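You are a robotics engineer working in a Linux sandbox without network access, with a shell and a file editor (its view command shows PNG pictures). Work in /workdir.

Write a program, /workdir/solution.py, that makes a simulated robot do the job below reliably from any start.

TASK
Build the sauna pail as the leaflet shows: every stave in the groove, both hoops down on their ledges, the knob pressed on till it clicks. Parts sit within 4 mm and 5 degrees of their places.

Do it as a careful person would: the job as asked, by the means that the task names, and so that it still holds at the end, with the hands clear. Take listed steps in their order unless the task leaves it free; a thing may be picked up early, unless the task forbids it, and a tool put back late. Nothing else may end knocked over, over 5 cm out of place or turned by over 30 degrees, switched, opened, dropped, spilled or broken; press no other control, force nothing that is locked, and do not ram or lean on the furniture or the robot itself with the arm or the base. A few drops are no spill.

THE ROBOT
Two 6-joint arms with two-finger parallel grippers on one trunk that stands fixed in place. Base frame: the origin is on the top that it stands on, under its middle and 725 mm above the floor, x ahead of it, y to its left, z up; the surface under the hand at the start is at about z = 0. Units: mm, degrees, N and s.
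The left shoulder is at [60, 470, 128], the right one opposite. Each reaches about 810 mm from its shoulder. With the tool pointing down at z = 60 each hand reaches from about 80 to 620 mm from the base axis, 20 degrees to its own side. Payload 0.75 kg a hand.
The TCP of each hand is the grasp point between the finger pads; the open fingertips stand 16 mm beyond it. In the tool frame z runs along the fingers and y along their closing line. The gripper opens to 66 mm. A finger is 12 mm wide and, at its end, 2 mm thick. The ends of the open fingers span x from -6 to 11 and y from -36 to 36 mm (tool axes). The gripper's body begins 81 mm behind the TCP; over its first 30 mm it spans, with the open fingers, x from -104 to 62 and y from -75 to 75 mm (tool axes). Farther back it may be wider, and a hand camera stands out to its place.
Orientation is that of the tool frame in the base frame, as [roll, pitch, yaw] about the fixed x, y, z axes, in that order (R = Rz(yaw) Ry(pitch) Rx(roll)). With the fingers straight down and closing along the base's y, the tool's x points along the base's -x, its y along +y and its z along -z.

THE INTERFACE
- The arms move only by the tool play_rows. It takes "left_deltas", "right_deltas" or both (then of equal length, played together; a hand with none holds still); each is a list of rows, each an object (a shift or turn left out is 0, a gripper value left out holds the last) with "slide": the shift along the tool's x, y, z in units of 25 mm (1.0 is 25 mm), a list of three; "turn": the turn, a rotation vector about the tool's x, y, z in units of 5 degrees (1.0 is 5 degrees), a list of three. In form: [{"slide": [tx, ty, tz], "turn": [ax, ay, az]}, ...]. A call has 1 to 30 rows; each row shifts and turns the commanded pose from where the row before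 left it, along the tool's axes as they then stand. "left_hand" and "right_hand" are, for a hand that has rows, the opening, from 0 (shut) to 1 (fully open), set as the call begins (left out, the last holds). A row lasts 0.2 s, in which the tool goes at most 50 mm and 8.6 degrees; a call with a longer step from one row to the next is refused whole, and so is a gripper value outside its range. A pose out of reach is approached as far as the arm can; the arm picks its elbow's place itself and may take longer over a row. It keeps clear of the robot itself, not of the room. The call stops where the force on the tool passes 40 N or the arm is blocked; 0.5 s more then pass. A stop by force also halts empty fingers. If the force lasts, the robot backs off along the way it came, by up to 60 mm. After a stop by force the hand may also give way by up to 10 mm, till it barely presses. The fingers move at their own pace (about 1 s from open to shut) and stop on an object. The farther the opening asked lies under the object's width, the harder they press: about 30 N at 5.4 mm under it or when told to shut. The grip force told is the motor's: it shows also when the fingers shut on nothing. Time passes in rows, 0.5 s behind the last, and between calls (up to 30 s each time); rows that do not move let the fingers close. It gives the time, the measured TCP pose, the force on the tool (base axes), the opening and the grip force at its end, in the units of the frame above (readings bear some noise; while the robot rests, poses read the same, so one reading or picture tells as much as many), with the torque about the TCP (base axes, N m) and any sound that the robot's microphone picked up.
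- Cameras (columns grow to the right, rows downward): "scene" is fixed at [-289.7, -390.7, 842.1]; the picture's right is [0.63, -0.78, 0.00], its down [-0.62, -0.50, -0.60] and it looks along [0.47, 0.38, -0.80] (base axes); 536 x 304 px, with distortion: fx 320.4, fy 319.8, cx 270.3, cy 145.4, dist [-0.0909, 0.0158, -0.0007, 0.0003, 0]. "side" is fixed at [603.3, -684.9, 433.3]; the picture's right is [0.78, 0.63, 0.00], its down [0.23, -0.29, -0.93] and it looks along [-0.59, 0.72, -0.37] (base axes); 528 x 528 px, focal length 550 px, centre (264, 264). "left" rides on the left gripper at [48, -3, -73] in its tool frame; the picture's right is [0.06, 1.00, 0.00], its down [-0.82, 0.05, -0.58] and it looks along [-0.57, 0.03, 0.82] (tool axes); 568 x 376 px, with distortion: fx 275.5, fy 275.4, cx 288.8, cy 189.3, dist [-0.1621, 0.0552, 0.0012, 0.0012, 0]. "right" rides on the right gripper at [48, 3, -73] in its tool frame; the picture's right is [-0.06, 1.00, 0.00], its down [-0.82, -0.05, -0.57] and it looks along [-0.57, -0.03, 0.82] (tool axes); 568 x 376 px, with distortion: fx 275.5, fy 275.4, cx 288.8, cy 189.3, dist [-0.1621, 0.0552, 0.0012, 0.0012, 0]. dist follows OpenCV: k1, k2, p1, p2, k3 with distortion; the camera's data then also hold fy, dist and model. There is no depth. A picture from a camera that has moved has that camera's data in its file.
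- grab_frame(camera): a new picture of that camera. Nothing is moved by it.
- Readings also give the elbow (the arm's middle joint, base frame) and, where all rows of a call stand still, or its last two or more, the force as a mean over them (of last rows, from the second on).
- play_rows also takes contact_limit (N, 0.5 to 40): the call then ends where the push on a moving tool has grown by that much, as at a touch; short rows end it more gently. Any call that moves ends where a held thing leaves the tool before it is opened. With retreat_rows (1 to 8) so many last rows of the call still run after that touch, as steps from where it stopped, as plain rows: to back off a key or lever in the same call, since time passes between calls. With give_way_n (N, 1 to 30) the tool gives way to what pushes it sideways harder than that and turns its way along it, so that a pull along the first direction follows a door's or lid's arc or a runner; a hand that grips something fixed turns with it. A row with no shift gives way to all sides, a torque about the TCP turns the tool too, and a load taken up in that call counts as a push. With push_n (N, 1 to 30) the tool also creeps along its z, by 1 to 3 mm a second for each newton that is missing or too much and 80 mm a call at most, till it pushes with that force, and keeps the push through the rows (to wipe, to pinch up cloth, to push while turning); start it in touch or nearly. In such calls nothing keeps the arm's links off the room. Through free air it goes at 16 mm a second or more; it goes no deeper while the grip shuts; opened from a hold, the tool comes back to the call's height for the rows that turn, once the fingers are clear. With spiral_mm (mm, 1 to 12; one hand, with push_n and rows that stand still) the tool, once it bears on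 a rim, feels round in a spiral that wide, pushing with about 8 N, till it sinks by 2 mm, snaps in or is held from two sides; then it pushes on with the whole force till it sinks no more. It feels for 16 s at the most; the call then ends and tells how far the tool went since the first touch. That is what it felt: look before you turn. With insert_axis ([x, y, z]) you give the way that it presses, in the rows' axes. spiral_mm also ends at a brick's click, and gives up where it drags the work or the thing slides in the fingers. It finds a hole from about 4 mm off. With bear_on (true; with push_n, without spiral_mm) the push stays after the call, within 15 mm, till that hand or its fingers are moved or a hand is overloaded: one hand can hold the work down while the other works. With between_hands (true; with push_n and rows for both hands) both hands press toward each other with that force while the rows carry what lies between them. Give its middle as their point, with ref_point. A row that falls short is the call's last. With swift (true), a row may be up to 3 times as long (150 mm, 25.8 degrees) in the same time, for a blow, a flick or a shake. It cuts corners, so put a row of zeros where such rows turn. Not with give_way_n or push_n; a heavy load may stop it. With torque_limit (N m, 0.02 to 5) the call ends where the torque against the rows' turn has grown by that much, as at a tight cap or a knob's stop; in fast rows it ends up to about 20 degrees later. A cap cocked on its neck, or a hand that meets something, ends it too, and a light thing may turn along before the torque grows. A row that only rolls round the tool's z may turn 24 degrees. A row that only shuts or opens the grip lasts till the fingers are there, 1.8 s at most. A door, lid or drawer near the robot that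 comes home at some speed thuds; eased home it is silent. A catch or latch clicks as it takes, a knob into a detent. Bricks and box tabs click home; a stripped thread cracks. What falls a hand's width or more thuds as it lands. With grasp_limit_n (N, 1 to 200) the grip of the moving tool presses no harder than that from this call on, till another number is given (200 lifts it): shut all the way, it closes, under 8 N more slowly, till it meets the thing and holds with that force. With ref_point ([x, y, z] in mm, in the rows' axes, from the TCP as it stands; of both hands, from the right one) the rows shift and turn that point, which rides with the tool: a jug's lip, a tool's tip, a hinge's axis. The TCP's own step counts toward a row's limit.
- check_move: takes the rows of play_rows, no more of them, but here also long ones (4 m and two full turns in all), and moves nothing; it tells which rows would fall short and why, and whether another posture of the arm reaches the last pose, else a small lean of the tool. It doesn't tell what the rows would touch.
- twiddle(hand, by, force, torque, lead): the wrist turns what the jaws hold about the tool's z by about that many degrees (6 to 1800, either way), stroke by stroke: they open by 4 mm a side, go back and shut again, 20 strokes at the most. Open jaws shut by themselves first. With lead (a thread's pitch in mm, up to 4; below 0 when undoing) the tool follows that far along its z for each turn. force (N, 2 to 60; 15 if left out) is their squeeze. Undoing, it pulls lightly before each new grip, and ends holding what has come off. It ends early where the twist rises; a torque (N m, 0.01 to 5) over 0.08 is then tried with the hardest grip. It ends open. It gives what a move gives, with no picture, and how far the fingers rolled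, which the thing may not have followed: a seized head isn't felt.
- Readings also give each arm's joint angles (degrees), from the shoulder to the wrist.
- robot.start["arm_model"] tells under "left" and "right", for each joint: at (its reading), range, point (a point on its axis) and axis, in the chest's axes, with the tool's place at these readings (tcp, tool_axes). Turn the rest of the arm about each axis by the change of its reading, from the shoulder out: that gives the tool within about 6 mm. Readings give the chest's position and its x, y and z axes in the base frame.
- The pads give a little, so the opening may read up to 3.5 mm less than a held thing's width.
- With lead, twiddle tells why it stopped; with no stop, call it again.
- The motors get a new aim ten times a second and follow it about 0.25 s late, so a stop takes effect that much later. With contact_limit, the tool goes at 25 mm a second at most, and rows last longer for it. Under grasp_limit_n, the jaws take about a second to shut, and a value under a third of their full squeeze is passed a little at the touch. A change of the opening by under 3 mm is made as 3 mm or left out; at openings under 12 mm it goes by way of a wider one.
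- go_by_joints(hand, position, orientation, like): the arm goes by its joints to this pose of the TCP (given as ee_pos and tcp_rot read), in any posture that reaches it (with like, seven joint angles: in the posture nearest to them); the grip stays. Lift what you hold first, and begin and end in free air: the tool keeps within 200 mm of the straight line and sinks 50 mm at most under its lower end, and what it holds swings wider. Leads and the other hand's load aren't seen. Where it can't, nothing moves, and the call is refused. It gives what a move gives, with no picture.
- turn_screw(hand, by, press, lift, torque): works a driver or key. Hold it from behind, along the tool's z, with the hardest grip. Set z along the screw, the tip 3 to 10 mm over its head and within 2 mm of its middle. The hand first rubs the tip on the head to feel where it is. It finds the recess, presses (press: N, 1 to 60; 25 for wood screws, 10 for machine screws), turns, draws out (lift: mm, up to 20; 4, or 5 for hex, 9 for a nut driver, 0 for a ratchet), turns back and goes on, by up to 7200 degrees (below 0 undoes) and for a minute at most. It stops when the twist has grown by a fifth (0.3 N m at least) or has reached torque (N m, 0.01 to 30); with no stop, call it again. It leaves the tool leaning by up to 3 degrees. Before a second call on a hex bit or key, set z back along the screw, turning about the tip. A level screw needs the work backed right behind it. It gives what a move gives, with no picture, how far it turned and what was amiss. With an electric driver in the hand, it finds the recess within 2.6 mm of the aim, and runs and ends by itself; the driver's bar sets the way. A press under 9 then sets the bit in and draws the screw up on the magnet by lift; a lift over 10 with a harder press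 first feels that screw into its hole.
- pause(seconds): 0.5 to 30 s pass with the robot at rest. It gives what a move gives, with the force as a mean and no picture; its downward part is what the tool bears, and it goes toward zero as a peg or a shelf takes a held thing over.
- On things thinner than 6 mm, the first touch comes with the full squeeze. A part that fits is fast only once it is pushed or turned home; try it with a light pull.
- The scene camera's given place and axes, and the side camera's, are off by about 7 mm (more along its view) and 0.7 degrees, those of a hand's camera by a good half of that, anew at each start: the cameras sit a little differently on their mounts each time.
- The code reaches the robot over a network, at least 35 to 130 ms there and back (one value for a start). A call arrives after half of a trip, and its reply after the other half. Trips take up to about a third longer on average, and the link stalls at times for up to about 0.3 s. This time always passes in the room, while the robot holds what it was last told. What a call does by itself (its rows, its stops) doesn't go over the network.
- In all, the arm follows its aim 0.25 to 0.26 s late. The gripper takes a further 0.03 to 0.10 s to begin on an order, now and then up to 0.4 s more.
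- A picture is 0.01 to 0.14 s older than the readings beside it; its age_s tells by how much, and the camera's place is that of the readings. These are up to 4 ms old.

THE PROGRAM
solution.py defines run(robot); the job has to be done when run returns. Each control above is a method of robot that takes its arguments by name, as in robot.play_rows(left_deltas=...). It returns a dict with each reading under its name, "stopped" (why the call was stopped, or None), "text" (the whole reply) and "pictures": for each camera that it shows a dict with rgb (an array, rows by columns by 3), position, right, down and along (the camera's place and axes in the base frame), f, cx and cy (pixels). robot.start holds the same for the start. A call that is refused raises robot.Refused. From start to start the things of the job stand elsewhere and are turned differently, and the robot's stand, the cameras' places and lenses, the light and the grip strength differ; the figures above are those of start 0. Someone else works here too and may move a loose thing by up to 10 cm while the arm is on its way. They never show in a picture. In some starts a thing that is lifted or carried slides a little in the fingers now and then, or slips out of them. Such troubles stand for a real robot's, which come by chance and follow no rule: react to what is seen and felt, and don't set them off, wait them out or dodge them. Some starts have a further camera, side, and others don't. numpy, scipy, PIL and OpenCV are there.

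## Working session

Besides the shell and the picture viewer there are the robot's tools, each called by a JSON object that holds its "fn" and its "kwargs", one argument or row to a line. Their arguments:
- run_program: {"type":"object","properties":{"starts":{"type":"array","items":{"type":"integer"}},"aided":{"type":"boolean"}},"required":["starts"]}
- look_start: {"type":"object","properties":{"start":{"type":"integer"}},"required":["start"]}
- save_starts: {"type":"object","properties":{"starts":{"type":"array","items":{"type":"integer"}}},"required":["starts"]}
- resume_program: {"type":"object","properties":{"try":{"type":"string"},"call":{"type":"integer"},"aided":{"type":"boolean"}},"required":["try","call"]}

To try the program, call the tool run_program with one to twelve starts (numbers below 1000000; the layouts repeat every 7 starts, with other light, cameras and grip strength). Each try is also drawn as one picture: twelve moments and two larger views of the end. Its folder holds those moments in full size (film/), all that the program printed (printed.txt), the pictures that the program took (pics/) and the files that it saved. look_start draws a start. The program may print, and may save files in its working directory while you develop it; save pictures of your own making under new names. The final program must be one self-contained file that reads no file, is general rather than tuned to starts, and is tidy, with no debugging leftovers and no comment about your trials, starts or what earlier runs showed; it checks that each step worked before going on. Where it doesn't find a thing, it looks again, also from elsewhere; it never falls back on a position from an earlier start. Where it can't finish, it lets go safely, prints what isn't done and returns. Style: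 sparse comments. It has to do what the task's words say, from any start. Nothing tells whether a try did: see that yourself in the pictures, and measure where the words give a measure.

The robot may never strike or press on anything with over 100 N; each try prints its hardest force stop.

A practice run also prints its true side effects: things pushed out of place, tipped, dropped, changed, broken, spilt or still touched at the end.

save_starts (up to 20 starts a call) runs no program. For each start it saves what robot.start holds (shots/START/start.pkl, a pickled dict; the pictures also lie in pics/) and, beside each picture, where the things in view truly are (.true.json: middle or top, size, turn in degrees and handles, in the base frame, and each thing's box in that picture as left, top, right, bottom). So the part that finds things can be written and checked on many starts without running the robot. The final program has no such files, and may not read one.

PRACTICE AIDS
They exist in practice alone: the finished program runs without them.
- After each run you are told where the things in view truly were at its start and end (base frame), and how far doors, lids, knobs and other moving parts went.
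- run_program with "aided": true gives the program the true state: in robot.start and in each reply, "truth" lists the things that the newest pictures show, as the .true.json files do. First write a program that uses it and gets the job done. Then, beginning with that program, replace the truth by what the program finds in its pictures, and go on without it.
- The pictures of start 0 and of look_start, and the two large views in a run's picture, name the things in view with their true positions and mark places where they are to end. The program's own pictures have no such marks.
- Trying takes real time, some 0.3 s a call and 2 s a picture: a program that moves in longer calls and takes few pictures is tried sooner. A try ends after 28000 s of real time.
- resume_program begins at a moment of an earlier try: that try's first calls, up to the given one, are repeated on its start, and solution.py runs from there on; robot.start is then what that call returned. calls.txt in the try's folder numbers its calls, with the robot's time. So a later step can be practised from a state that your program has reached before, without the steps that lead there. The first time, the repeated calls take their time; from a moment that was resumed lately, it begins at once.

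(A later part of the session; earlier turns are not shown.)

```bash
cd /workdir/dev; wc -l src/*; cat src/00_head.py src/10_arm.py
```

```text
  120 src/00_head.py
  240 src/10_arm.py
  244 src/20_view.py
   79 src/30_shapes.py
  167 src/40_find.py
  378 src/50_cell.py
  179 src/60_hoops.py
  113 src/70_knob.py
   37 src/90_run.py
 1557 total
"""Builds the sauna pail: handle stave, eleven staves, copper hoop, black hoop, knob."""
import copy
import itertools
import pickle  #DBG

import cv2
import numpy as np
from scipy.spatial import ConvexHull
from scipy.spatial.transform import Rotation

np.set_printoptions(precision=2, suppress=True, linewidth=200)  #DBG
LOG = []  #DBG
NOTES = []  #DBG
CALLS = [0]  #DBG
def note(*a): NOTES.append(' '.join('%.2f' % x if isinstance(x, float) else str(x) for x in a))  #DBG


class Trouble(Exception):
    """A step that did not work."""


# ---------------------------------------------------------------- geometry

UP = np.array([0., 0., 1.])
DOWN = np.diag([-1., 1., -1.])


def vec(*a):
    return np.array(a, float)


def norm(v):
    return float(np.linalg.norm(v))


def unit(v):
    return v / np.linalg.norm(v, axis=-1, keepdims=True)


def heading(a):
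    return vec(np.cos(np.radians(a)), np.sin(np.radians(a)), 0)


def bearing(v):
    return float(np.degrees(np.arctan2(v[1], v[0])))


def wrap(a, period=360.):
    return (a + period / 2) % period - period / 2


def rot_x(a):
    c, s = np.cos(np.radians(a)), np.sin(np.radians(a))
    return np.array([[1, 0, 0], [0, c, -s], [0, s, c]])


def rot_y(a):
    c, s = np.cos(np.radians(a)), np.sin(np.radians(a))
    return np.array([[c, 0, s], [0, 1, 0], [-s, 0, c]])


def rot_z(a):
    c, s = np.cos(np.radians(a)), np.sin(np.radians(a))
    return np.array([[c, -s, 0], [s, c, 0], [0, 0, 1]])


def rot_of(v):
    return cv2.Rodrigues(np.radians(np.asarray(v, float)))[0]


def turn_of(R):
    return np.degrees(Rotation.from_matrix(R).as_rotvec())


class Pose:
    def __init__(self, p=(0, 0, 0), R=np.eye(3)):
        self.p, self.R = np.array(p, float), R

    def __matmul__(self, other):
        return Pose(self(other.p), self.R @ other.R)

    def __call__(self, points):
        return np.asarray(points) @ self.R.T + self.p

    def inv(self):
        return Pose(-self.R.T @ self.p, self.R.T)

    def shifted(self, d):
        return Pose(self.p + d, self.R)

    def nudged(self, x):
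        """Shifted by x[:3] and turned by x[3:], both in its own axes."""
        return self @ Pose(x[:3], rot_of(x[3:6]))

    def towards(self, other, t):
        return Pose(self.p + t * (other.p - self.p), self.R @ rot_of(t * turn_of(self.R.T @ other.R)))

    def gap(self, other):
        return norm(other.p - self.p), norm(turn_of(self.R.T @ other.R))


def standing(x, y, z, yaw):
    return Pose((x, y, z), rot_z(yaw))


def at_height(pose, z):
    return pose.shifted((z - pose.p[2]) * UP)


def level(pose, z):
    return standing(*pose.p[:2], z, bearing(pose.R[:, 0]))


def slant(pose):
    return float(np.degrees(np.arccos(min(pose.R[2, 2], 1))))


def leaning(towards, tilt, yaw):
    """The tool's axes: turned by yaw from straight down, then with the wrist tipped toward a bearing."""
    return rot_of(tilt * heading(towards + 90)) @ rot_z(yaw) @ DOWN


# ---------------------------------------------------------------- arms

UPPER_ARM, FOREARM, HAND = vec(59.55, 0, 300), 300., 199.8
JOINT_LOW = vec(-60, -100, 26, -170, 5, -171)
JOINT_HIGH = vec(76.0, 66, 174, 170, 122, 171)  # farther in, the waist meets the robot's body
FULL_OPEN = 66.
TIP = vec(3, 0, 16)


class Load:
    """What a hand holds: its pose in the tool's frame, where it was taken, and the least opening that it fills."""

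    def __init__(self, name, pose, origin, width):
        self.name, self.pose, self.origin, self.width = name, pose, origin, width


class Arm:
    """One arm. Poses are true ones: the joint readings plus the calibrated offsets."""

    def __init__(self, robot, name):
        self.robot, self.name = robot, name
        self.side = 1 if name == 'left' else -1
        start = robot.start
        self.shoulder = vec(*start['arm_model'][name]['point'][1]) + vec(*start['chest position'])
        self.offsets = np.zeros(6)
        self.opening, self.load, self.clicked = FULL_OPEN, None, False
        self.read(start)
        self.command = self.reading
        self.stated_mount = self.reading.inv() @ picture_pose(start['pictures'][name])
        self.mount = self.stated_mount

    def forward(self, q, jacobian=False):
        s = -self.side
        waist = rot_z(s * q[0])
        elbow = self.shoulder + waist @ rot_y(q[1]) @ UPPER_ARM
        fore = waist @ rot_y(q[1] + q[2])
        wrist = elbow + FOREARM * fore[:, 2]
        hand = fore @ rot_z(s * q[3]) @ rot_y(q[4])
        pose = Pose(wrist + HAND * hand[:, 2], hand @ rot_z(s * q[5]))
        if not jacobian:
            return pose
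        axes = np.array([s * UP, waist[:, 1], waist[:, 1], s * fore[:, 2], hand[:, 1], s * hand[:, 2]])
        levers = pose.p - np.array([self.shoulder, self.shoulder, elbow, wrist, wrist, wrist])
        return pose, np.vstack([np.radians(np.cross(axes, levers)).T, axes.T])

    def inverse(self, pose):
        s = -self.side
        w = pose.p - HAND * pose.R[:, 2] - self.shoulder
        upper, lean = norm(UPPER_ARM), np.degrees(np.arctan2(UPPER_ARM[0], UPPER_ARM[2]))
        bend = np.arccos(np.clip((w @ w - upper ** 2 - FOREARM ** 2) / (2 * upper * FOREARM), -1, 1))
        shoulder = np.degrees(np.arctan2(norm(w[:2]), w[2])
                              - np.arctan2(FOREARM * np.sin(bend), upper + FOREARM * np.cos(bend))) - lean
        elbow = np.degrees(bend) + lean
        M = (rot_z(bearing(w)) @ rot_y(shoulder + elbow)).T @ pose.R
        return vec(s * bearing(w), shoulder, elbow, s * bearing(M[:2, 2]),
                   np.degrees(np.arccos(np.clip(M[2, 2], -1, 1))), s * bearing((-M[2, 0], M[2, 1])))

    def joints_for(self, pose):
        return self.inverse(pose) - self.offsets

    def slack(self, pose):
        """Degrees left to the nearest joint limit; below 0 where the pose is out of reach."""
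        q = self.joints_for(pose)
        return float(min((q - JOINT_LOW).min(), (JOINT_HIGH - q).min()))

    @property
    def pose(self):
        return self.forward(self.q + self.offsets)

    def read(self, reply):
        key = self.name + '_'
        self.reply = reply  #DBG
        self.reading = Pose(reply[key + 'ee_pos'],
                            Rotation.from_euler('xyz', reply[key + 'tcp_rot'], degrees=True).as_matrix())
        self.width = reply[key + 'width']
        self.force = vec(*reply.get(key + 'mean force', reply[key + 'force']))
        q = vec(*reply[key + 'joint angles'])[[0, 1, 3, 4, 5, 6]]
        pose, J = self.forward(q, True)
        miss = np.r_[self.reading.p - pose.p, turn_of(self.reading.R @ pose.R.T), np.zeros(6)]
        weight = np.r_[[.5] * 3, [1.] * 9]
        self.q = q + np.linalg.lstsq(np.vstack([J, np.eye(6)]) * weight[:, None], miss * weight, rcond=None)[0]

    @staticmethod
    def lags(q):
        """How far friction and weight leave each joint from its command, moving up and moving down in angle."""
        load = np.sin(np.radians(q[1] + 11))
        return vec(-.14, .55 * load - .1, .15, -.1, -.28, -.18), vec(.15, 1.4 * load + 1.55, .8, .11, .05, .17)

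    def commands_for(self, path):
        """Commanded poses that make the joints follow the path in spite of their friction."""
        held = self.inverse(self.command)
        rising, falling = self.lags(self.q)
        lag = np.clip(self.q - held, rising - .3, falling + .3)
        at, commands = self.q, []
        for i, q in enumerate(path):
            step = q - at
            rising, falling = self.lags(q)
            lag = np.where(step > .04, rising, np.where(step < -.04, falling, lag))
            if i == 0 and abs(at - lag - held).max() > .8:
                commands.append(at - lag)
            at = np.where(abs(step) > .04, q, at)
            commands.append(at - lag)
        return [self.forward(np.minimum(q, JOINT_HIGH + .5)) for q in commands]

    def rows_to(self, commands):
        """Rows in the steps that the robot rounds them to, each with the commanded pose it leads to."""
        rows, last = [], self.command
        for goal in commands:
            shift, turn = last.gap(goal)
            parts, begin = int(max(shift / 48, turn / 8.3)) + 1, last
            for i in range(1, parts + 1):
                delta = last.inv() @ begin.towards(goal, i / parts)
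                step = np.r_[delta.p.round(1), turn_of(delta.R).round(2)]
                last = last.nudged(step)
                rows.append(({'slide': (step[:3] / 25).tolist(), 'turn': (step[3:] / 5).tolist()}, last))
        return rows

    def take(self, reply, command):
        """Takes in a reply. Returns whether the rows ran to their end."""
        self.read(reply)
        short = any(line.startswith(self.name + ' hand out of reach') for line in reply['text'].split('\n'))
        done = not (reply['stopped'] or short)
        self.command = command if done else self.reading
        LOG.append(dict(kind='move', h=self.name, q=self.q, rep={k: v for k, v in reply.items() if k not in ('pictures', 'truth')}, cmd=(command.p, command.R)))  #DBG
        if not done: note('   !!', self.name, [l for l in reply['text'].split('\n') if 'stopped' in l or 'reach' in l])  #DBG
        self.clicked |= 'snap' in reply['text'] or 'click' in reply['text']
        if self.load and self.width < self.load.width:
            name, self.load = self.load.name, None
            raise Trouble(f'the {name} slipped out of the {self.name} hand')
        return done

    def send(self, commands, rest=1, opening=None, **options):
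        rows = self.rows_to(commands + [commands[-1]] * rest)
        if opening is not None:
            self.opening = opening
        options[self.name + '_hand'] = self.opening / FULL_OPEN
        for i in range(0, len(rows), 30):
            part = rows[i:i + 30]
            reply = self.robot.play_rows(**{self.name + '_deltas': [row for row, _ in part]}, **options)
            if not self.take(reply, part[-1][1]):
                return False
        return True

    def jump(self, goal):
        """By the robot's own planner, after which the commanded pose is known exactly."""
        q = self.joints_for(goal)
        command = self.forward(q)
        reply = self.robot.go_by_joints(
            hand=self.name, position=command.p.tolist(), like=np.insert(q, 2, 0).tolist(),
            orientation=Rotation.from_matrix(command.R).as_euler('xyz', degrees=True).tolist())
        return self.take(reply, command)

    def path(self, goals, step=20.):
        """Joint angles along straight lines through the goals, rolling the way round that the wrist allows."""
        last, path = self.pose, []
        for goal in goals:
            change = self.joints_for(goal) - self.joints_for(last)
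            roll = self.side * (change[5] - change[0])
            unrolled = Pose(goal.p, rot_z(-roll) @ goal.R)
            shift, turn = last.gap(unrolled)
            n = int(max(shift / step, (turn + abs(roll)) / min(7., step / 2))) + 1
            for t in np.arange(1, n + 1) / n:
                between = last.towards(unrolled, t)
                path.append(self.joints_for(Pose(between.p, rot_z(t * roll) @ between.R)))
            last = goal
        return path

    def line(self, *goals, step=20., **options):
        path = self.path(goals, step)
        if min(min((q - JOINT_LOW).min(), (JOINT_HIGH - q).min()) for q in path) < -1: note('   !! path beyond limits', np.min(path, 0), np.max(path, 0))  #DBG
        if not self.send(self.commands_for(path), **options) and self.pose.gap(goals[-1])[0] > 25:
            raise Trouble(f'the {self.name} arm was stopped on its way')

    def within_reach(self, pose, toward, slack=2.):
        """The pose, drawn level toward a point as far as needed."""
        way = (toward - pose.p) * (1, 1, 0)
        poses = [pose.shifted(t * way) for t in np.linspace(0, 1, 60)]
        return next((pose for pose in poses if self.slack(pose) > slack), poses[-1])

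    def grip(self, opening):
        self.load = None
        self.send([self.command], rest=5, opening=opening)

    def grasp(self, name, thing, low, high):
        """Shuts on a thing at this pose; it has to leave an opening between low and high."""
        opening, pose = self.opening, self.pose.inv() @ thing
        self.grip(0)
        note('   width', self.width)  #DBG
        if not low < self.width < high:
            self.grip(opening)
            raise Trouble(f'the {self.name} hand missed the {name}')
        self.load = Load(name, pose, thing, low)

    def holding_at(self, thing):
        return thing @ self.load.pose.inv()

    @property
    def held(self):
        return self.pose @ self.load.pose

    def inch(self, goal, point, shift, gain=.5, **options):
        """A small shift that also takes out a share of what a point of the tool now misses of its goal."""
        miss = goal(point) - self.pose(point)
        sweep = np.radians(-self.side * np.cross(UP, self.pose(point) - self.shoulder))  # per degree of the waist
        sideways = miss @ unit(sweep)
        rising, falling = self.lags(self.q)
        play = self.q[0] - self.inverse(self.command)[0] - (rising if sideways > 0 else falling)[0]
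        play *= .7 * (abs(sideways) > .35 and abs(play) > .08)
        done = self.send([self.command.shifted(shift + gain * miss + play * sweep)], rest=2, **options)
        note('     inch', shift, '->', self.pose(point) - goal(point) - shift, turn_of(self.pose.R @ goal.R.T))  #DBG
        return done

    def lower(self, goal, point, heights):
        """Straight down to the first height above the goal, then on to the others in short, corrected steps."""
        self.line(goal.shifted((heights[0] + 8) * UP), goal.shifted(heights[0] * UP), step=6, rest=2)
        for i, (high, low) in enumerate(zip(heights, heights[1:])):
            self.inch(goal.shifted(high * UP), point, (low - high) * UP, .5 if i else .8)

    def press(self, depth, force, step=3., drift=vec(0, 0, 0)):
        """Down by at most the depth, till something clicks or bears the force."""
        start, free, self.clicked = self.pose(TIP), self.force, False
        for i in range(30):
            miss = start + i * drift - self.pose(TIP)
            note('     press', self.pose(TIP), self.force - free, self.command.p - self.pose.p)  #DBG
            if self.clicked or (self.force - free)[2] > force or miss[2] > depth:
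                break
            if not self.send([self.command.shifted(np.clip(.3 * miss, -1, 1) * (1, 1, 0) + drift - step * UP)], rest=2):
                break

    def look(self):
        picture = self.robot.grab_frame(camera=self.name)['pictures'][self.name]
        view = View(picture)
        self.q = view.q = self.inverse(view.pose @ self.stated_mount.inv())
        view.pose = self.pose @ self.mount
        view.fingers = [(FINGERS[s], self.pose @ Pose((0, s * self.width / 2, 0))) for s in (1, -1)]
        LOG.append(dict(kind='pic', h=self.name, pic=picture, q=view.q, width=self.width, pose=(view.pose.p, view.pose.R), off=self.offsets, mount=(self.mount.p, self.mount.R), smount=(self.stated_mount.p, self.stated_mount.R), n=len(NOTES)))  #DBG
        view.n = len(LOG) - 1; note('   pic', len(LOG) - 1, self.name, 'call', CALLS[0])  #DBG
        return view
```

```bash
cd /workdir/dev; cat src/50_cell.py
```

```text
# ---------------------------------------------------------------- the job

FOOT = vec(8, 0, 0)  # the middle of a stave's foot
CARRY_Z = 155.  # a foot at this height passes over every plain stave
STAVE_SLIPS = combined(y=range(-7, 8), z=range(-18, 7), roll=range(-7, 8))
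HOOP_SLIPS = combined(z=range(-14, 5, 2), roll=range(-9, 10, 2), pitch=range(-10, 5, 2))
KNOB_SLIPS = combined(range(-6, 7, 2), range(-6, 7, 2), range(-12, 5, 2))


def stave_grip(shape, side, tilt):
    """The tool in a stave's frame, pinching its faces, with camera and wrist toward one side of it."""
    x, z = (5, 102) if shape is STAVE else (PEG_X, 144)
    return Pose((x, 0, z + tilt / 10), leaning(90 * side, tilt, 90 * side - 180)) @ Pose(-TIP)


class Job:
    def __init__(self, robot):
        self.robot = robot
        self.left, self.right = self.arms = Arm(robot, 'left'), Arm(robot, 'right')
        self.pail = self.pail_at_first = None
        self.knob = self.presser = None  # the knob's pose once it is on the peg, and the arm that put it there
        self.racks = {}
        self.racked = {arm: rack_layout(arm is self.left) for arm in self.arms}
        self.placed = {}  # slot: shape and pose in the pail's frame
        self.carried = set()  # hoops that have been taken toward the pail

    def other(self, arm):
        return self.left if arm is self.right else self.right

    def scene(self):
        picture = self.robot.grab_frame(camera='scene')['pictures']['scene']
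        LOG.append(dict(kind='scene', pic=picture)); note('   scene', len(LOG) - 1)  #DBG
        return View(picture)

    def park(self, arm):
        goal = Pose((250, 400 * arm.side, 310), DOWN)
        if arm.pose.gap(goal)[0] > 30:
            if arm.pose.p[2] < 200:
                arm.line(arm.pose.shifted(50 * UP), step=12)
            arm.line(arm.within_reach(at_height(arm.pose, max(arm.pose.p[2], 255)), goal.p), step=30)
            arm.line(goal, step=35, opening=FULL_OPEN)

    def let_go(self):
        """Puts what the hands hold back where it was taken, and parks them."""
        for arm in sorted(self.arms, key=lambda arm: bool(arm.load)):
            if arm.load:
                home = arm.holding_at(arm.load.origin)
                if norm((arm.pose.p - home.p)[:2]) > 15:
                    height = home.p[2] + (CARRY_Z if 'stave' in arm.load.name else 225)
                    arm.line(arm.within_reach(at_height(arm.pose, height), home.p), at_height(home, height))
                arm.lower(home, TIP, (20, 14, 7, 1))
                arm.grip(min(arm.width + 20, FULL_OPEN))
            self.park(arm)

    def attempt(self, step, *args, tries=4):
        for left in reversed(range(tries)):
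            try:
                return step(*args)
            except Trouble as trouble:
                note('   TROUBLE', trouble)  #DBG
                if not left:
                    raise
                print(f'Trying again, as {trouble}.')
                self.let_go()

    def vantage(self, arm, target, axes, distance, above=12.):
        """The tool's pose from which its camera sees the target, so many degrees above the picture's middle."""
        camera = axes @ arm.mount.R
        return Pose(target - distance * camera @ rot_x(above)[:, 2], camera) @ arm.mount.inv()

    def standing_staves(self):
        return ([(shape, self.pail @ pose) for shape, pose in self.placed.values()]
                + [(shape, rack @ pose) for arm, rack in self.racks.items() for shape, pose in self.racked[arm]])

    def room(self, tool):
        """How far the hand's body keeps from the table, the trunk, the racks and the pail."""
        columns = [((0, 0), 45, 500), (self.pail.p, RING_OUTER, TOP_Z if self.placed else RIM_Z)]
        columns += [(rack.p, 90, RACK_Z + (STAVE_HEIGHT if self.racked[arm] else 20)) for arm, rack in self.racks.items()]
        if self.placed:
            columns.append(((self.pail @ slot(0)).p, 28, FLOOR_Z + PEG_Z))
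        points = tool(HAND_BODY)
        return min(points[:, 2].min(), *(np.maximum(np.linalg.norm(points[:, :2] - middle[:2], axis=1) - radius,
                                                    points[:, 2] - top).min() for middle, radius, top in columns))

    def strain(self, arm, *tools):
        """A cost for poses that are out of reach or too near to something."""
        return 20 * max(2 - min(map(arm.slack, tools)), 0) + 4 * max(10 - min(map(self.room, tools)), 0)

    # ------------------------------------------------------------ getting ready

    def calibrate(self):
        """Finds the pail's bottom and, from many views of it, what the joint readings are off by."""
        for arm in self.arms:
            arm.jump(arm.pose.shifted(20 * UP))
            self.park(arm)
        sightings = []
        for arm in self.arms:
            own = self.sight_disc(arm)
            _, corrections, agreeing = calibrate(own) if own else (None, None, 0)
            if agreeing < max(4, len(own) - 1):
                raise Trouble(f'the {arm.name} hand got no steady view of the bottom')
            arm.offsets = corrections[arm][:6]
            sightings += own
        pail, corrections, agreeing = calibrate(sightings)
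        if agreeing < len(sightings) - 2:
            raise Trouble('the hands do not agree on where the bottom is')
        self.pail = self.pail_at_first = standing(*pail.p, wrap(bearing(pail.R[:, 0]), 30))
        for arm in self.arms:
            arm.offsets, arm.mount = corrections[arm][:6], arm.mount.nudged(corrections[arm][6:])

    def sight_disc(self, arm):
        middle, score = spot_disc(self.scene(), vec(190, 0, RIM_Z), 220)
        note('scene disc', middle, score)  #DBG
        views, sightings = [], []
        for towards, tilt, yaw in ((20, 22, 0), (70, 30, 45), (60, 25, 100), (20, 28, 60), (-10, 32, 5),
                                   (10, 30, -45), (45, 22, -90), (75, 30, -30)):
            goals = (self.vantage(arm, middle, leaning(towards * arm.side, t, yaw * arm.side), 275, 14)
                     for t in (tilt, tilt + 7, tilt + 14))
            goal = next((goal for goal in goals if arm.slack(goal) > 0 and goal.p[2] > 170), None)
            if goal:
                if not views:
                    arm.line(arm.within_reach(at_height(goal, 280), arm.shoulder, 8), step=35)
                arm.line(goal, step=30, rest=2)
                views.append(arm.look())
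        self.park(arm)
        if views:
            arm.mount = fit_mount(arm, views) or arm.mount
        for view in views:
            view.pose = arm.forward(view.q) @ arm.mount
            fit = fit_disc(view, middle, 110, (30, 30, 20, 6, 6, 15))
            note('  disc', (fit.share, fit.count) if fit else None)  #DBG
            if fit:
                sightings.append((arm, view.q, view.pose.inv() @ fit.pose))
        return sightings

    def find_rack(self, arm):
        middle = vec(self.pail_at_first.p[0] + 60, self.pail_at_first.p[1] + 240 * arm.side, RACK_Z + STAVE_HEIGHT)
        for shift, yaw in ((0, 0), (0, 60), (60, -30), (-60, 20)):
            target = middle + (0, shift, 0)
            goal = self.vantage(arm, target, leaning(30 * arm.side, 10, yaw * arm.side), 230, 18)
            arm.line(arm.within_reach(goal, arm.shoulder + (200, 0, 0)), step=30, rest=2)
            fit = fit_rack(arm.look(), self.racked[arm], target, 120)
            if fit:
                self.racks[arm] = level(fit.pose, RACK_Z)
                return
        raise Trouble(f'the {arm.name} rack was not found')

    def see_pail(self, view, held=()):
        """Brings the pail's pose up to date from a close view. Tells whether the view agrees with it."""
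        def walled(points):
            return np.isin(np.round(np.arctan2(points[:, 1], points[:, 0]) * 6 / np.pi) % 12, list(self.placed))

        shapes = [RING, DISC.only(lambda p: ~walled(p)), Shape.joined([(DISC.only(walled), Pose())])]
        others = [(shape, pose @ Pose((1, 0, 0))) for shape, pose in self.standing_staves()] + list(held)
        fit = Fit(view, shapes, level(self.pail, RIM_Z), (2, 2, 1, .3, .3, 1), others, reaches=(8, 5, 2.5, 1.5))
        note('   pail', fit.share, fit.count, fit.pose.p, turn_of(fit.pose.R), '+-', fit.doubt())  #DBG
        if fit.count > max(8, .6 * fit.total, min(.8 * fit.total, 25)):
            self.pail = fit.pose
        return fit.share > .5 or fit.total < 30 and bool(self.placed)

    def find_pail(self, arm):
        """Looks for the pail afresh, as it may have been moved."""
        for yaw, tilt in ((0, 20), (60, 25), (-60, 25)):
            goal = self.vantage(arm, self.pail.p, leaning(40 * arm.side, tilt, yaw * arm.side), 370, 14)
            arm.line(arm.within_reach(at_height(arm.pose, 260), goal.p), arm.within_reach(goal, arm.shoulder + (250, 0, 0)),
                     step=25, rest=2, opening=FULL_OPEN)
            view, before = arm.look(), self.pail
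            if self.placed:
                whole = Shape.joined([*self.placed.values(), (DISC, Pose())])
                for span in (110, 10):
                    self.pail = slid(view, whole, self.pail, span, turns=range(-15, 16, 3))
            else:
                fit = fit_disc(view, self.pail.p, 130, (10, 10, 2, .5, .5, 15))
                self.pail = standing(*fit.pose.p, wrap(bearing(fit.pose.R[:, 0]) - 5, 30) + 5) if fit else before
            if self.see_pail(view):
                return
            self.pail = before
        raise Trouble('the pail was not found')

    def move_pail(self):
        """Draws the empty pail a little away from the trunk, so that the arms reach every slot."""
        arm, (left, right) = self.right, (self.racks[arm].p[1] for arm in self.arms)
        free = max((left - right) / 2 - 205, 0)
        goal = standing(min(238, self.pail_at_first.p[0] + 68), (left + right) / 2 - np.clip((left + right) / 2, -free, free), RIM_Z, 15)
        for _ in range(5):
            grip = Pose(R=rot_z(-25 - bearing(self.pail.R[:, 0]))) @ Pose((93.1, 0, 5), leaning(0, 0, 90))
            arm.line((level(self.pail, RIM_Z) @ grip).shifted(150 * UP), step=30, opening=40, rest=2)
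            if not self.see_pail(arm.look()):
                self.find_pail(arm)
                continue
            pail = level(self.pail, RIM_Z)
            shift, turn = pail.gap(goal)
            note('drag', shift, turn)  #DBG
            if shift < 4 and turn < 3:
                return self.park(arm)
            arm.line((pail @ grip).shifted(35 * UP), opening=14)
            arm.lower(pail @ grip, TIP, (20, 14, 0))
            arm.grip(0)
            note('   width', arm.width)  #DBG
            if 1.5 < arm.width < 6:
                arm.line(goal @ grip, step=5, rest=2)
                self.pail = arm.pose @ grip.inv()
            arm.grip(14)
            arm.line(arm.pose.shifted(30 * UP), step=10)
        raise Trouble('the bottom could not be drawn within reach')

    # ------------------------------------------------------------ staves

    def plan_stave(self, arm, k):
        """Which stave to take for a slot, and how to hold it."""
        shape, place = HANDLE if k == 0 else STAVE, level(self.pail, RIM_Z) @ slot(k)
        options = []
        for side, tilt in itertools.product((1, -1), range(0, 45, 2)):
            if k in (1, 2, 10, 11) and side != arm.side or k in (1, 11) and tilt < 12:
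                continue  # the hand has to lean away from the handle
            grip = stave_grip(shape, side, tilt)
            high = place @ Pose((5, 0, 50)) @ grip
            slack = min(map(arm.slack, (place @ grip, high, high.shifted(.02 * (high.p - arm.shoulder)))))
            for item in self.racked[arm]:
                if item[0] is shape:
                    tool = self.racks[arm] @ item[1] @ grip
                    both = min(slack, *(arm.slack(tool.shifted(z * UP)) - 1 for z in (0, 120)))
                    crowded = tilt > 20 and any(norm(pose.p - item[1].p - (0, 60 * side, 0)) < 1 for _, pose in self.racked[arm])
                    cost = (abs(tilt - 10) + 8 * ((k + side) % 12 in self.placed) + 40 * max(.6 - both, 0) + 50 * crowded
                            + side * (tool.p[0] - self.racks[arm].p[0]) / 30)
                    options.append((cost, both, item, grip, side, tilt))
        _, slack, item, grip, side, tilt = min(options, key=lambda option: option[0])
        note('== slot', k, arm.name, 'side', side, 'tilt', tilt, 'slack', slack, item[1].p)  #DBG
        if slack < -.5:
            raise Trouble(f'slot {k} is out of reach')
        return item, grip

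    def take_stave(self, arm, item, grip):
        shape, pose = item[0], self.racks[arm] @ item[1]
        others = [other for other in self.standing_staves() if norm(other[1].p - pose.p) > 1]
        above = (pose @ grip).shifted((37 if shape is STAVE else 60) * UP)
        arm.line(at_height(above, max(above.p[2], 235)), above, step=30, opening=36, rest=2)
        moves = combined(range(-8, 9), range(-12, 13), (-2, 0, 2))
        fit = refit(arm.look(), shape, pose, FOOT, moves, (3, 3, 1.2, .5, .5, 3), others, above=35)
        note('   rack stave', fit.share, fit.count, (pose.inv() @ fit.pose).p, turn_of(pose.R.T @ fit.pose.R))  #DBG
        if fit.share < .4:
            raise Trouble('a stave is not where it was')
        arm.lower(fit.pose @ grip, TIP, (10, 5, 0))
        arm.grasp('stave', fit.pose, 5, 14)
        held = arm.load.pose
        arm.load.pose = held.shifted(-held(grip(TIP)) * (0, 1, 0))
        arm.line(arm.pose.shifted(22 * UP), step=6)
        arm.line(at_height(fit.pose, CARRY_Z) @ grip, rest=2)
        self.see_held(arm, arm.look(), shape)

    def see_held(self, arm, view, shape, slips=STAVE_SLIPS):
        """Finds how the stave sits in the fingers now."""
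        before = arm.load.pose  #DBG
        fit = refit(view, shape, arm.held, arm.load.pose.inv()(TIP), slips, (1, 1.5, 2, 1, .7, 1), above=RIM_Z + 3)
        if fit.share > .4:
            arm.load.pose = arm.pose.inv() @ fit.pose
        note('   in hand', fit.share, fit.count, (before.inv() @ arm.load.pose).p, turn_of(before.R.T @ arm.load.pose.R), '+-', fit.doubt((0, 0, -105)))  #DBG

    def see_placed(self, view, k, held=()):
        shape, pose = self.placed[k]
        others = [(s, self.pail @ p) for j, (s, p) in self.placed.items() if j != k] + list(held)
        moves = combined(range(-2, 3, 2), range(-4, 5, 2), [0] if held else range(0, 28, 2))
        fit = refit(view, shape, self.pail @ pose, FOOT, moves, (.7, 1, 1, .3, .5, .5), others, RIM_Z + 3)
        now = slot(k).inv() @ self.pail.inv() @ fit.pose  #DBG
        note('   placed', k, fit.share, fit.count, now.p, turn_of(now.R))  #DBG
        seen = fit.share > .45 and fit.count > 20
        if seen:
            self.placed[k] = shape, self.pail.inv() @ fit.pose
        return seen

    def gap_middle(self, view, k, held):
        """How far along the groove the stave should stand from its slot's middle."""
        aside = {}
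        for side in (1, -1):
            j = (k + side) % 12
            if j in self.placed:
                self.see_placed(view, j, held)
                aside[side] = (slot(j).inv() @ self.placed[j][1])(vec(5, 0, 60))[1]
        note('   aside', aside)  #DBG
        if len(aside) == 2:
            return (aside[1] + aside[-1]) / 2
        return sum(side * np.clip(side * value, -1.5, 0) for side, value in aside.items())

    def set_stave(self, arm, k, shape):
        def tool(out, aside, height):
            """With the foot so far out from the slot, along it and above the rim."""
            return arm.holding_at(self.pail @ slot(k) @ Pose((out, aside, RIM_Z - FLOOR_Z + height)))

        def wide_of(height):
            return next((t for t in (tool(out, 0, height) for out in (15, 11, 8)) if arm.slack(t) > 0), tool(5, 0, height))

        def overhead():
            return arm.within_reach(wide_of(CARRY_Z - RIM_Z), arm.load.origin.p, 0)

        arm.line(overhead(), step=25)
        for extra in (0, 0, .6, -.6, 1.2, 0, .6):
            arm.line(wide_of(30), step=15, rest=2)
            view = arm.look()
            self.see_held(arm, view, shape)
            if not self.see_pail(view, [(shape, arm.held)]):
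                arm.line(overhead(), arm.holding_at(at_height(arm.load.origin, CARRY_Z)))
                self.find_pail(self.other(arm))
                if not self.placed:
                    self.move_pail()
                self.park(self.other(arm))
                arm.line(overhead())
                continue
            aside = self.gap_middle(view, k, [(shape, arm.held)])
            arm.line(tool(4.5, aside, 22), step=8)
            if self.seat_stave(arm, shape, self.pail @ slot(k) @ Pose((0, aside, 0)), .5 + extra):
                return aside
            arm.line(tool(.5, aside, 14), step=8)
        raise Trouble(f'the stave for slot {k} does not enter the groove')

    def seat_stave(self, arm, shape, place, out):
        """Takes the stave down into the groove in steps, until one falls short. Tells whether it is down."""
        foot = arm.load.pose(FOOT)
        arm.lower(arm.holding_at(place @ Pose((out, 0, RIM_Z - FLOOR_Z))), foot, (11, 7, 4, 1.5))
        note('   at rim', place.inv()(arm.pose(foot)) - FOOT - (0, 0, 26))  #DBG
        height = place.inv()(arm.pose(foot))[2]
        for goal, wide in ((22, out), (17, out / 2), (10, 0), (1.5, 0)):
            arm.inch(arm.holding_at(place @ Pose((wide, 0, height))), foot, (goal - height) * UP, .4)
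            height = place.inv()(arm.pose(foot))[2]
            if height > goal + 3.5:
                break
        self.see_held(arm, arm.look(), shape, combined(z=range(-6, 20)))
        note('   depth', 26 - height, 'seated', place.inv()(arm.held(FOOT)) - FOOT, slant(arm.held))  #DBG
        return place.inv()(arm.held(FOOT))[2] < 9

    def check_stave(self, arm, k, grip):
        """Looks whether the stave stands on the groove's floor, and presses it down if it is high."""
        for _ in range(3):
            view = arm.look()
            self.see_pail(view)
            seen = self.see_placed(view, k)
            shape, pose = self.placed[k]
            high = (slot(k).inv() @ pose).p[2]
            if seen and high < 2.5:
                return
            above = arm.pose
            if seen:
                top = vec(5, 0, STAVE_HEIGHT) if shape is STAVE else vec(PEG_X, 0, PEG_Z)
                arm.grip(0)
                arm.lower(self.pail @ pose @ Pose(top, grip.R) @ Pose(-TIP), TIP, (7, 4))
                arm.press(high + 5, 10)
                self.placed[k] = shape, at_height(pose, FLOOR_Z - RIM_Z)
            arm.line(above.shifted(15 * UP), step=10, rest=2, opening=36)
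        raise Trouble(f'the stave in slot {k} is not seen standing in the groove')

    def move_stave(self, arm, k):
        if arm not in self.racks:
            self.find_rack(arm)
        item, grip = self.plan_stave(arm, k)
        try:
            self.take_stave(arm, item, grip)
        except Trouble:
            self.let_go()
            del self.racks[arm]
            raise
        aside = self.set_stave(arm, k, item[0])
        arm.grip(28)
        self.racked[arm].remove(item)
        self.placed[k] = item[0], slot(k) @ Pose((0, aside, 0))
        return grip

    def stave(self, arm, k):
        grip = self.attempt(self.move_stave, arm, k)
        arm.line(arm.pose.shifted((65 if k == 0 else 50) * UP), step=12, rest=2)
        self.check_stave(arm, k, grip)
        arm.line(arm.within_reach(at_height(arm.pose, 240), self.racks[arm].p, 0), step=25)

    def staves(self, arm, slots):
        for k in slots:
            self.stave(arm, k)
            save(self, k)  #DBG
        self.park(arm)
```

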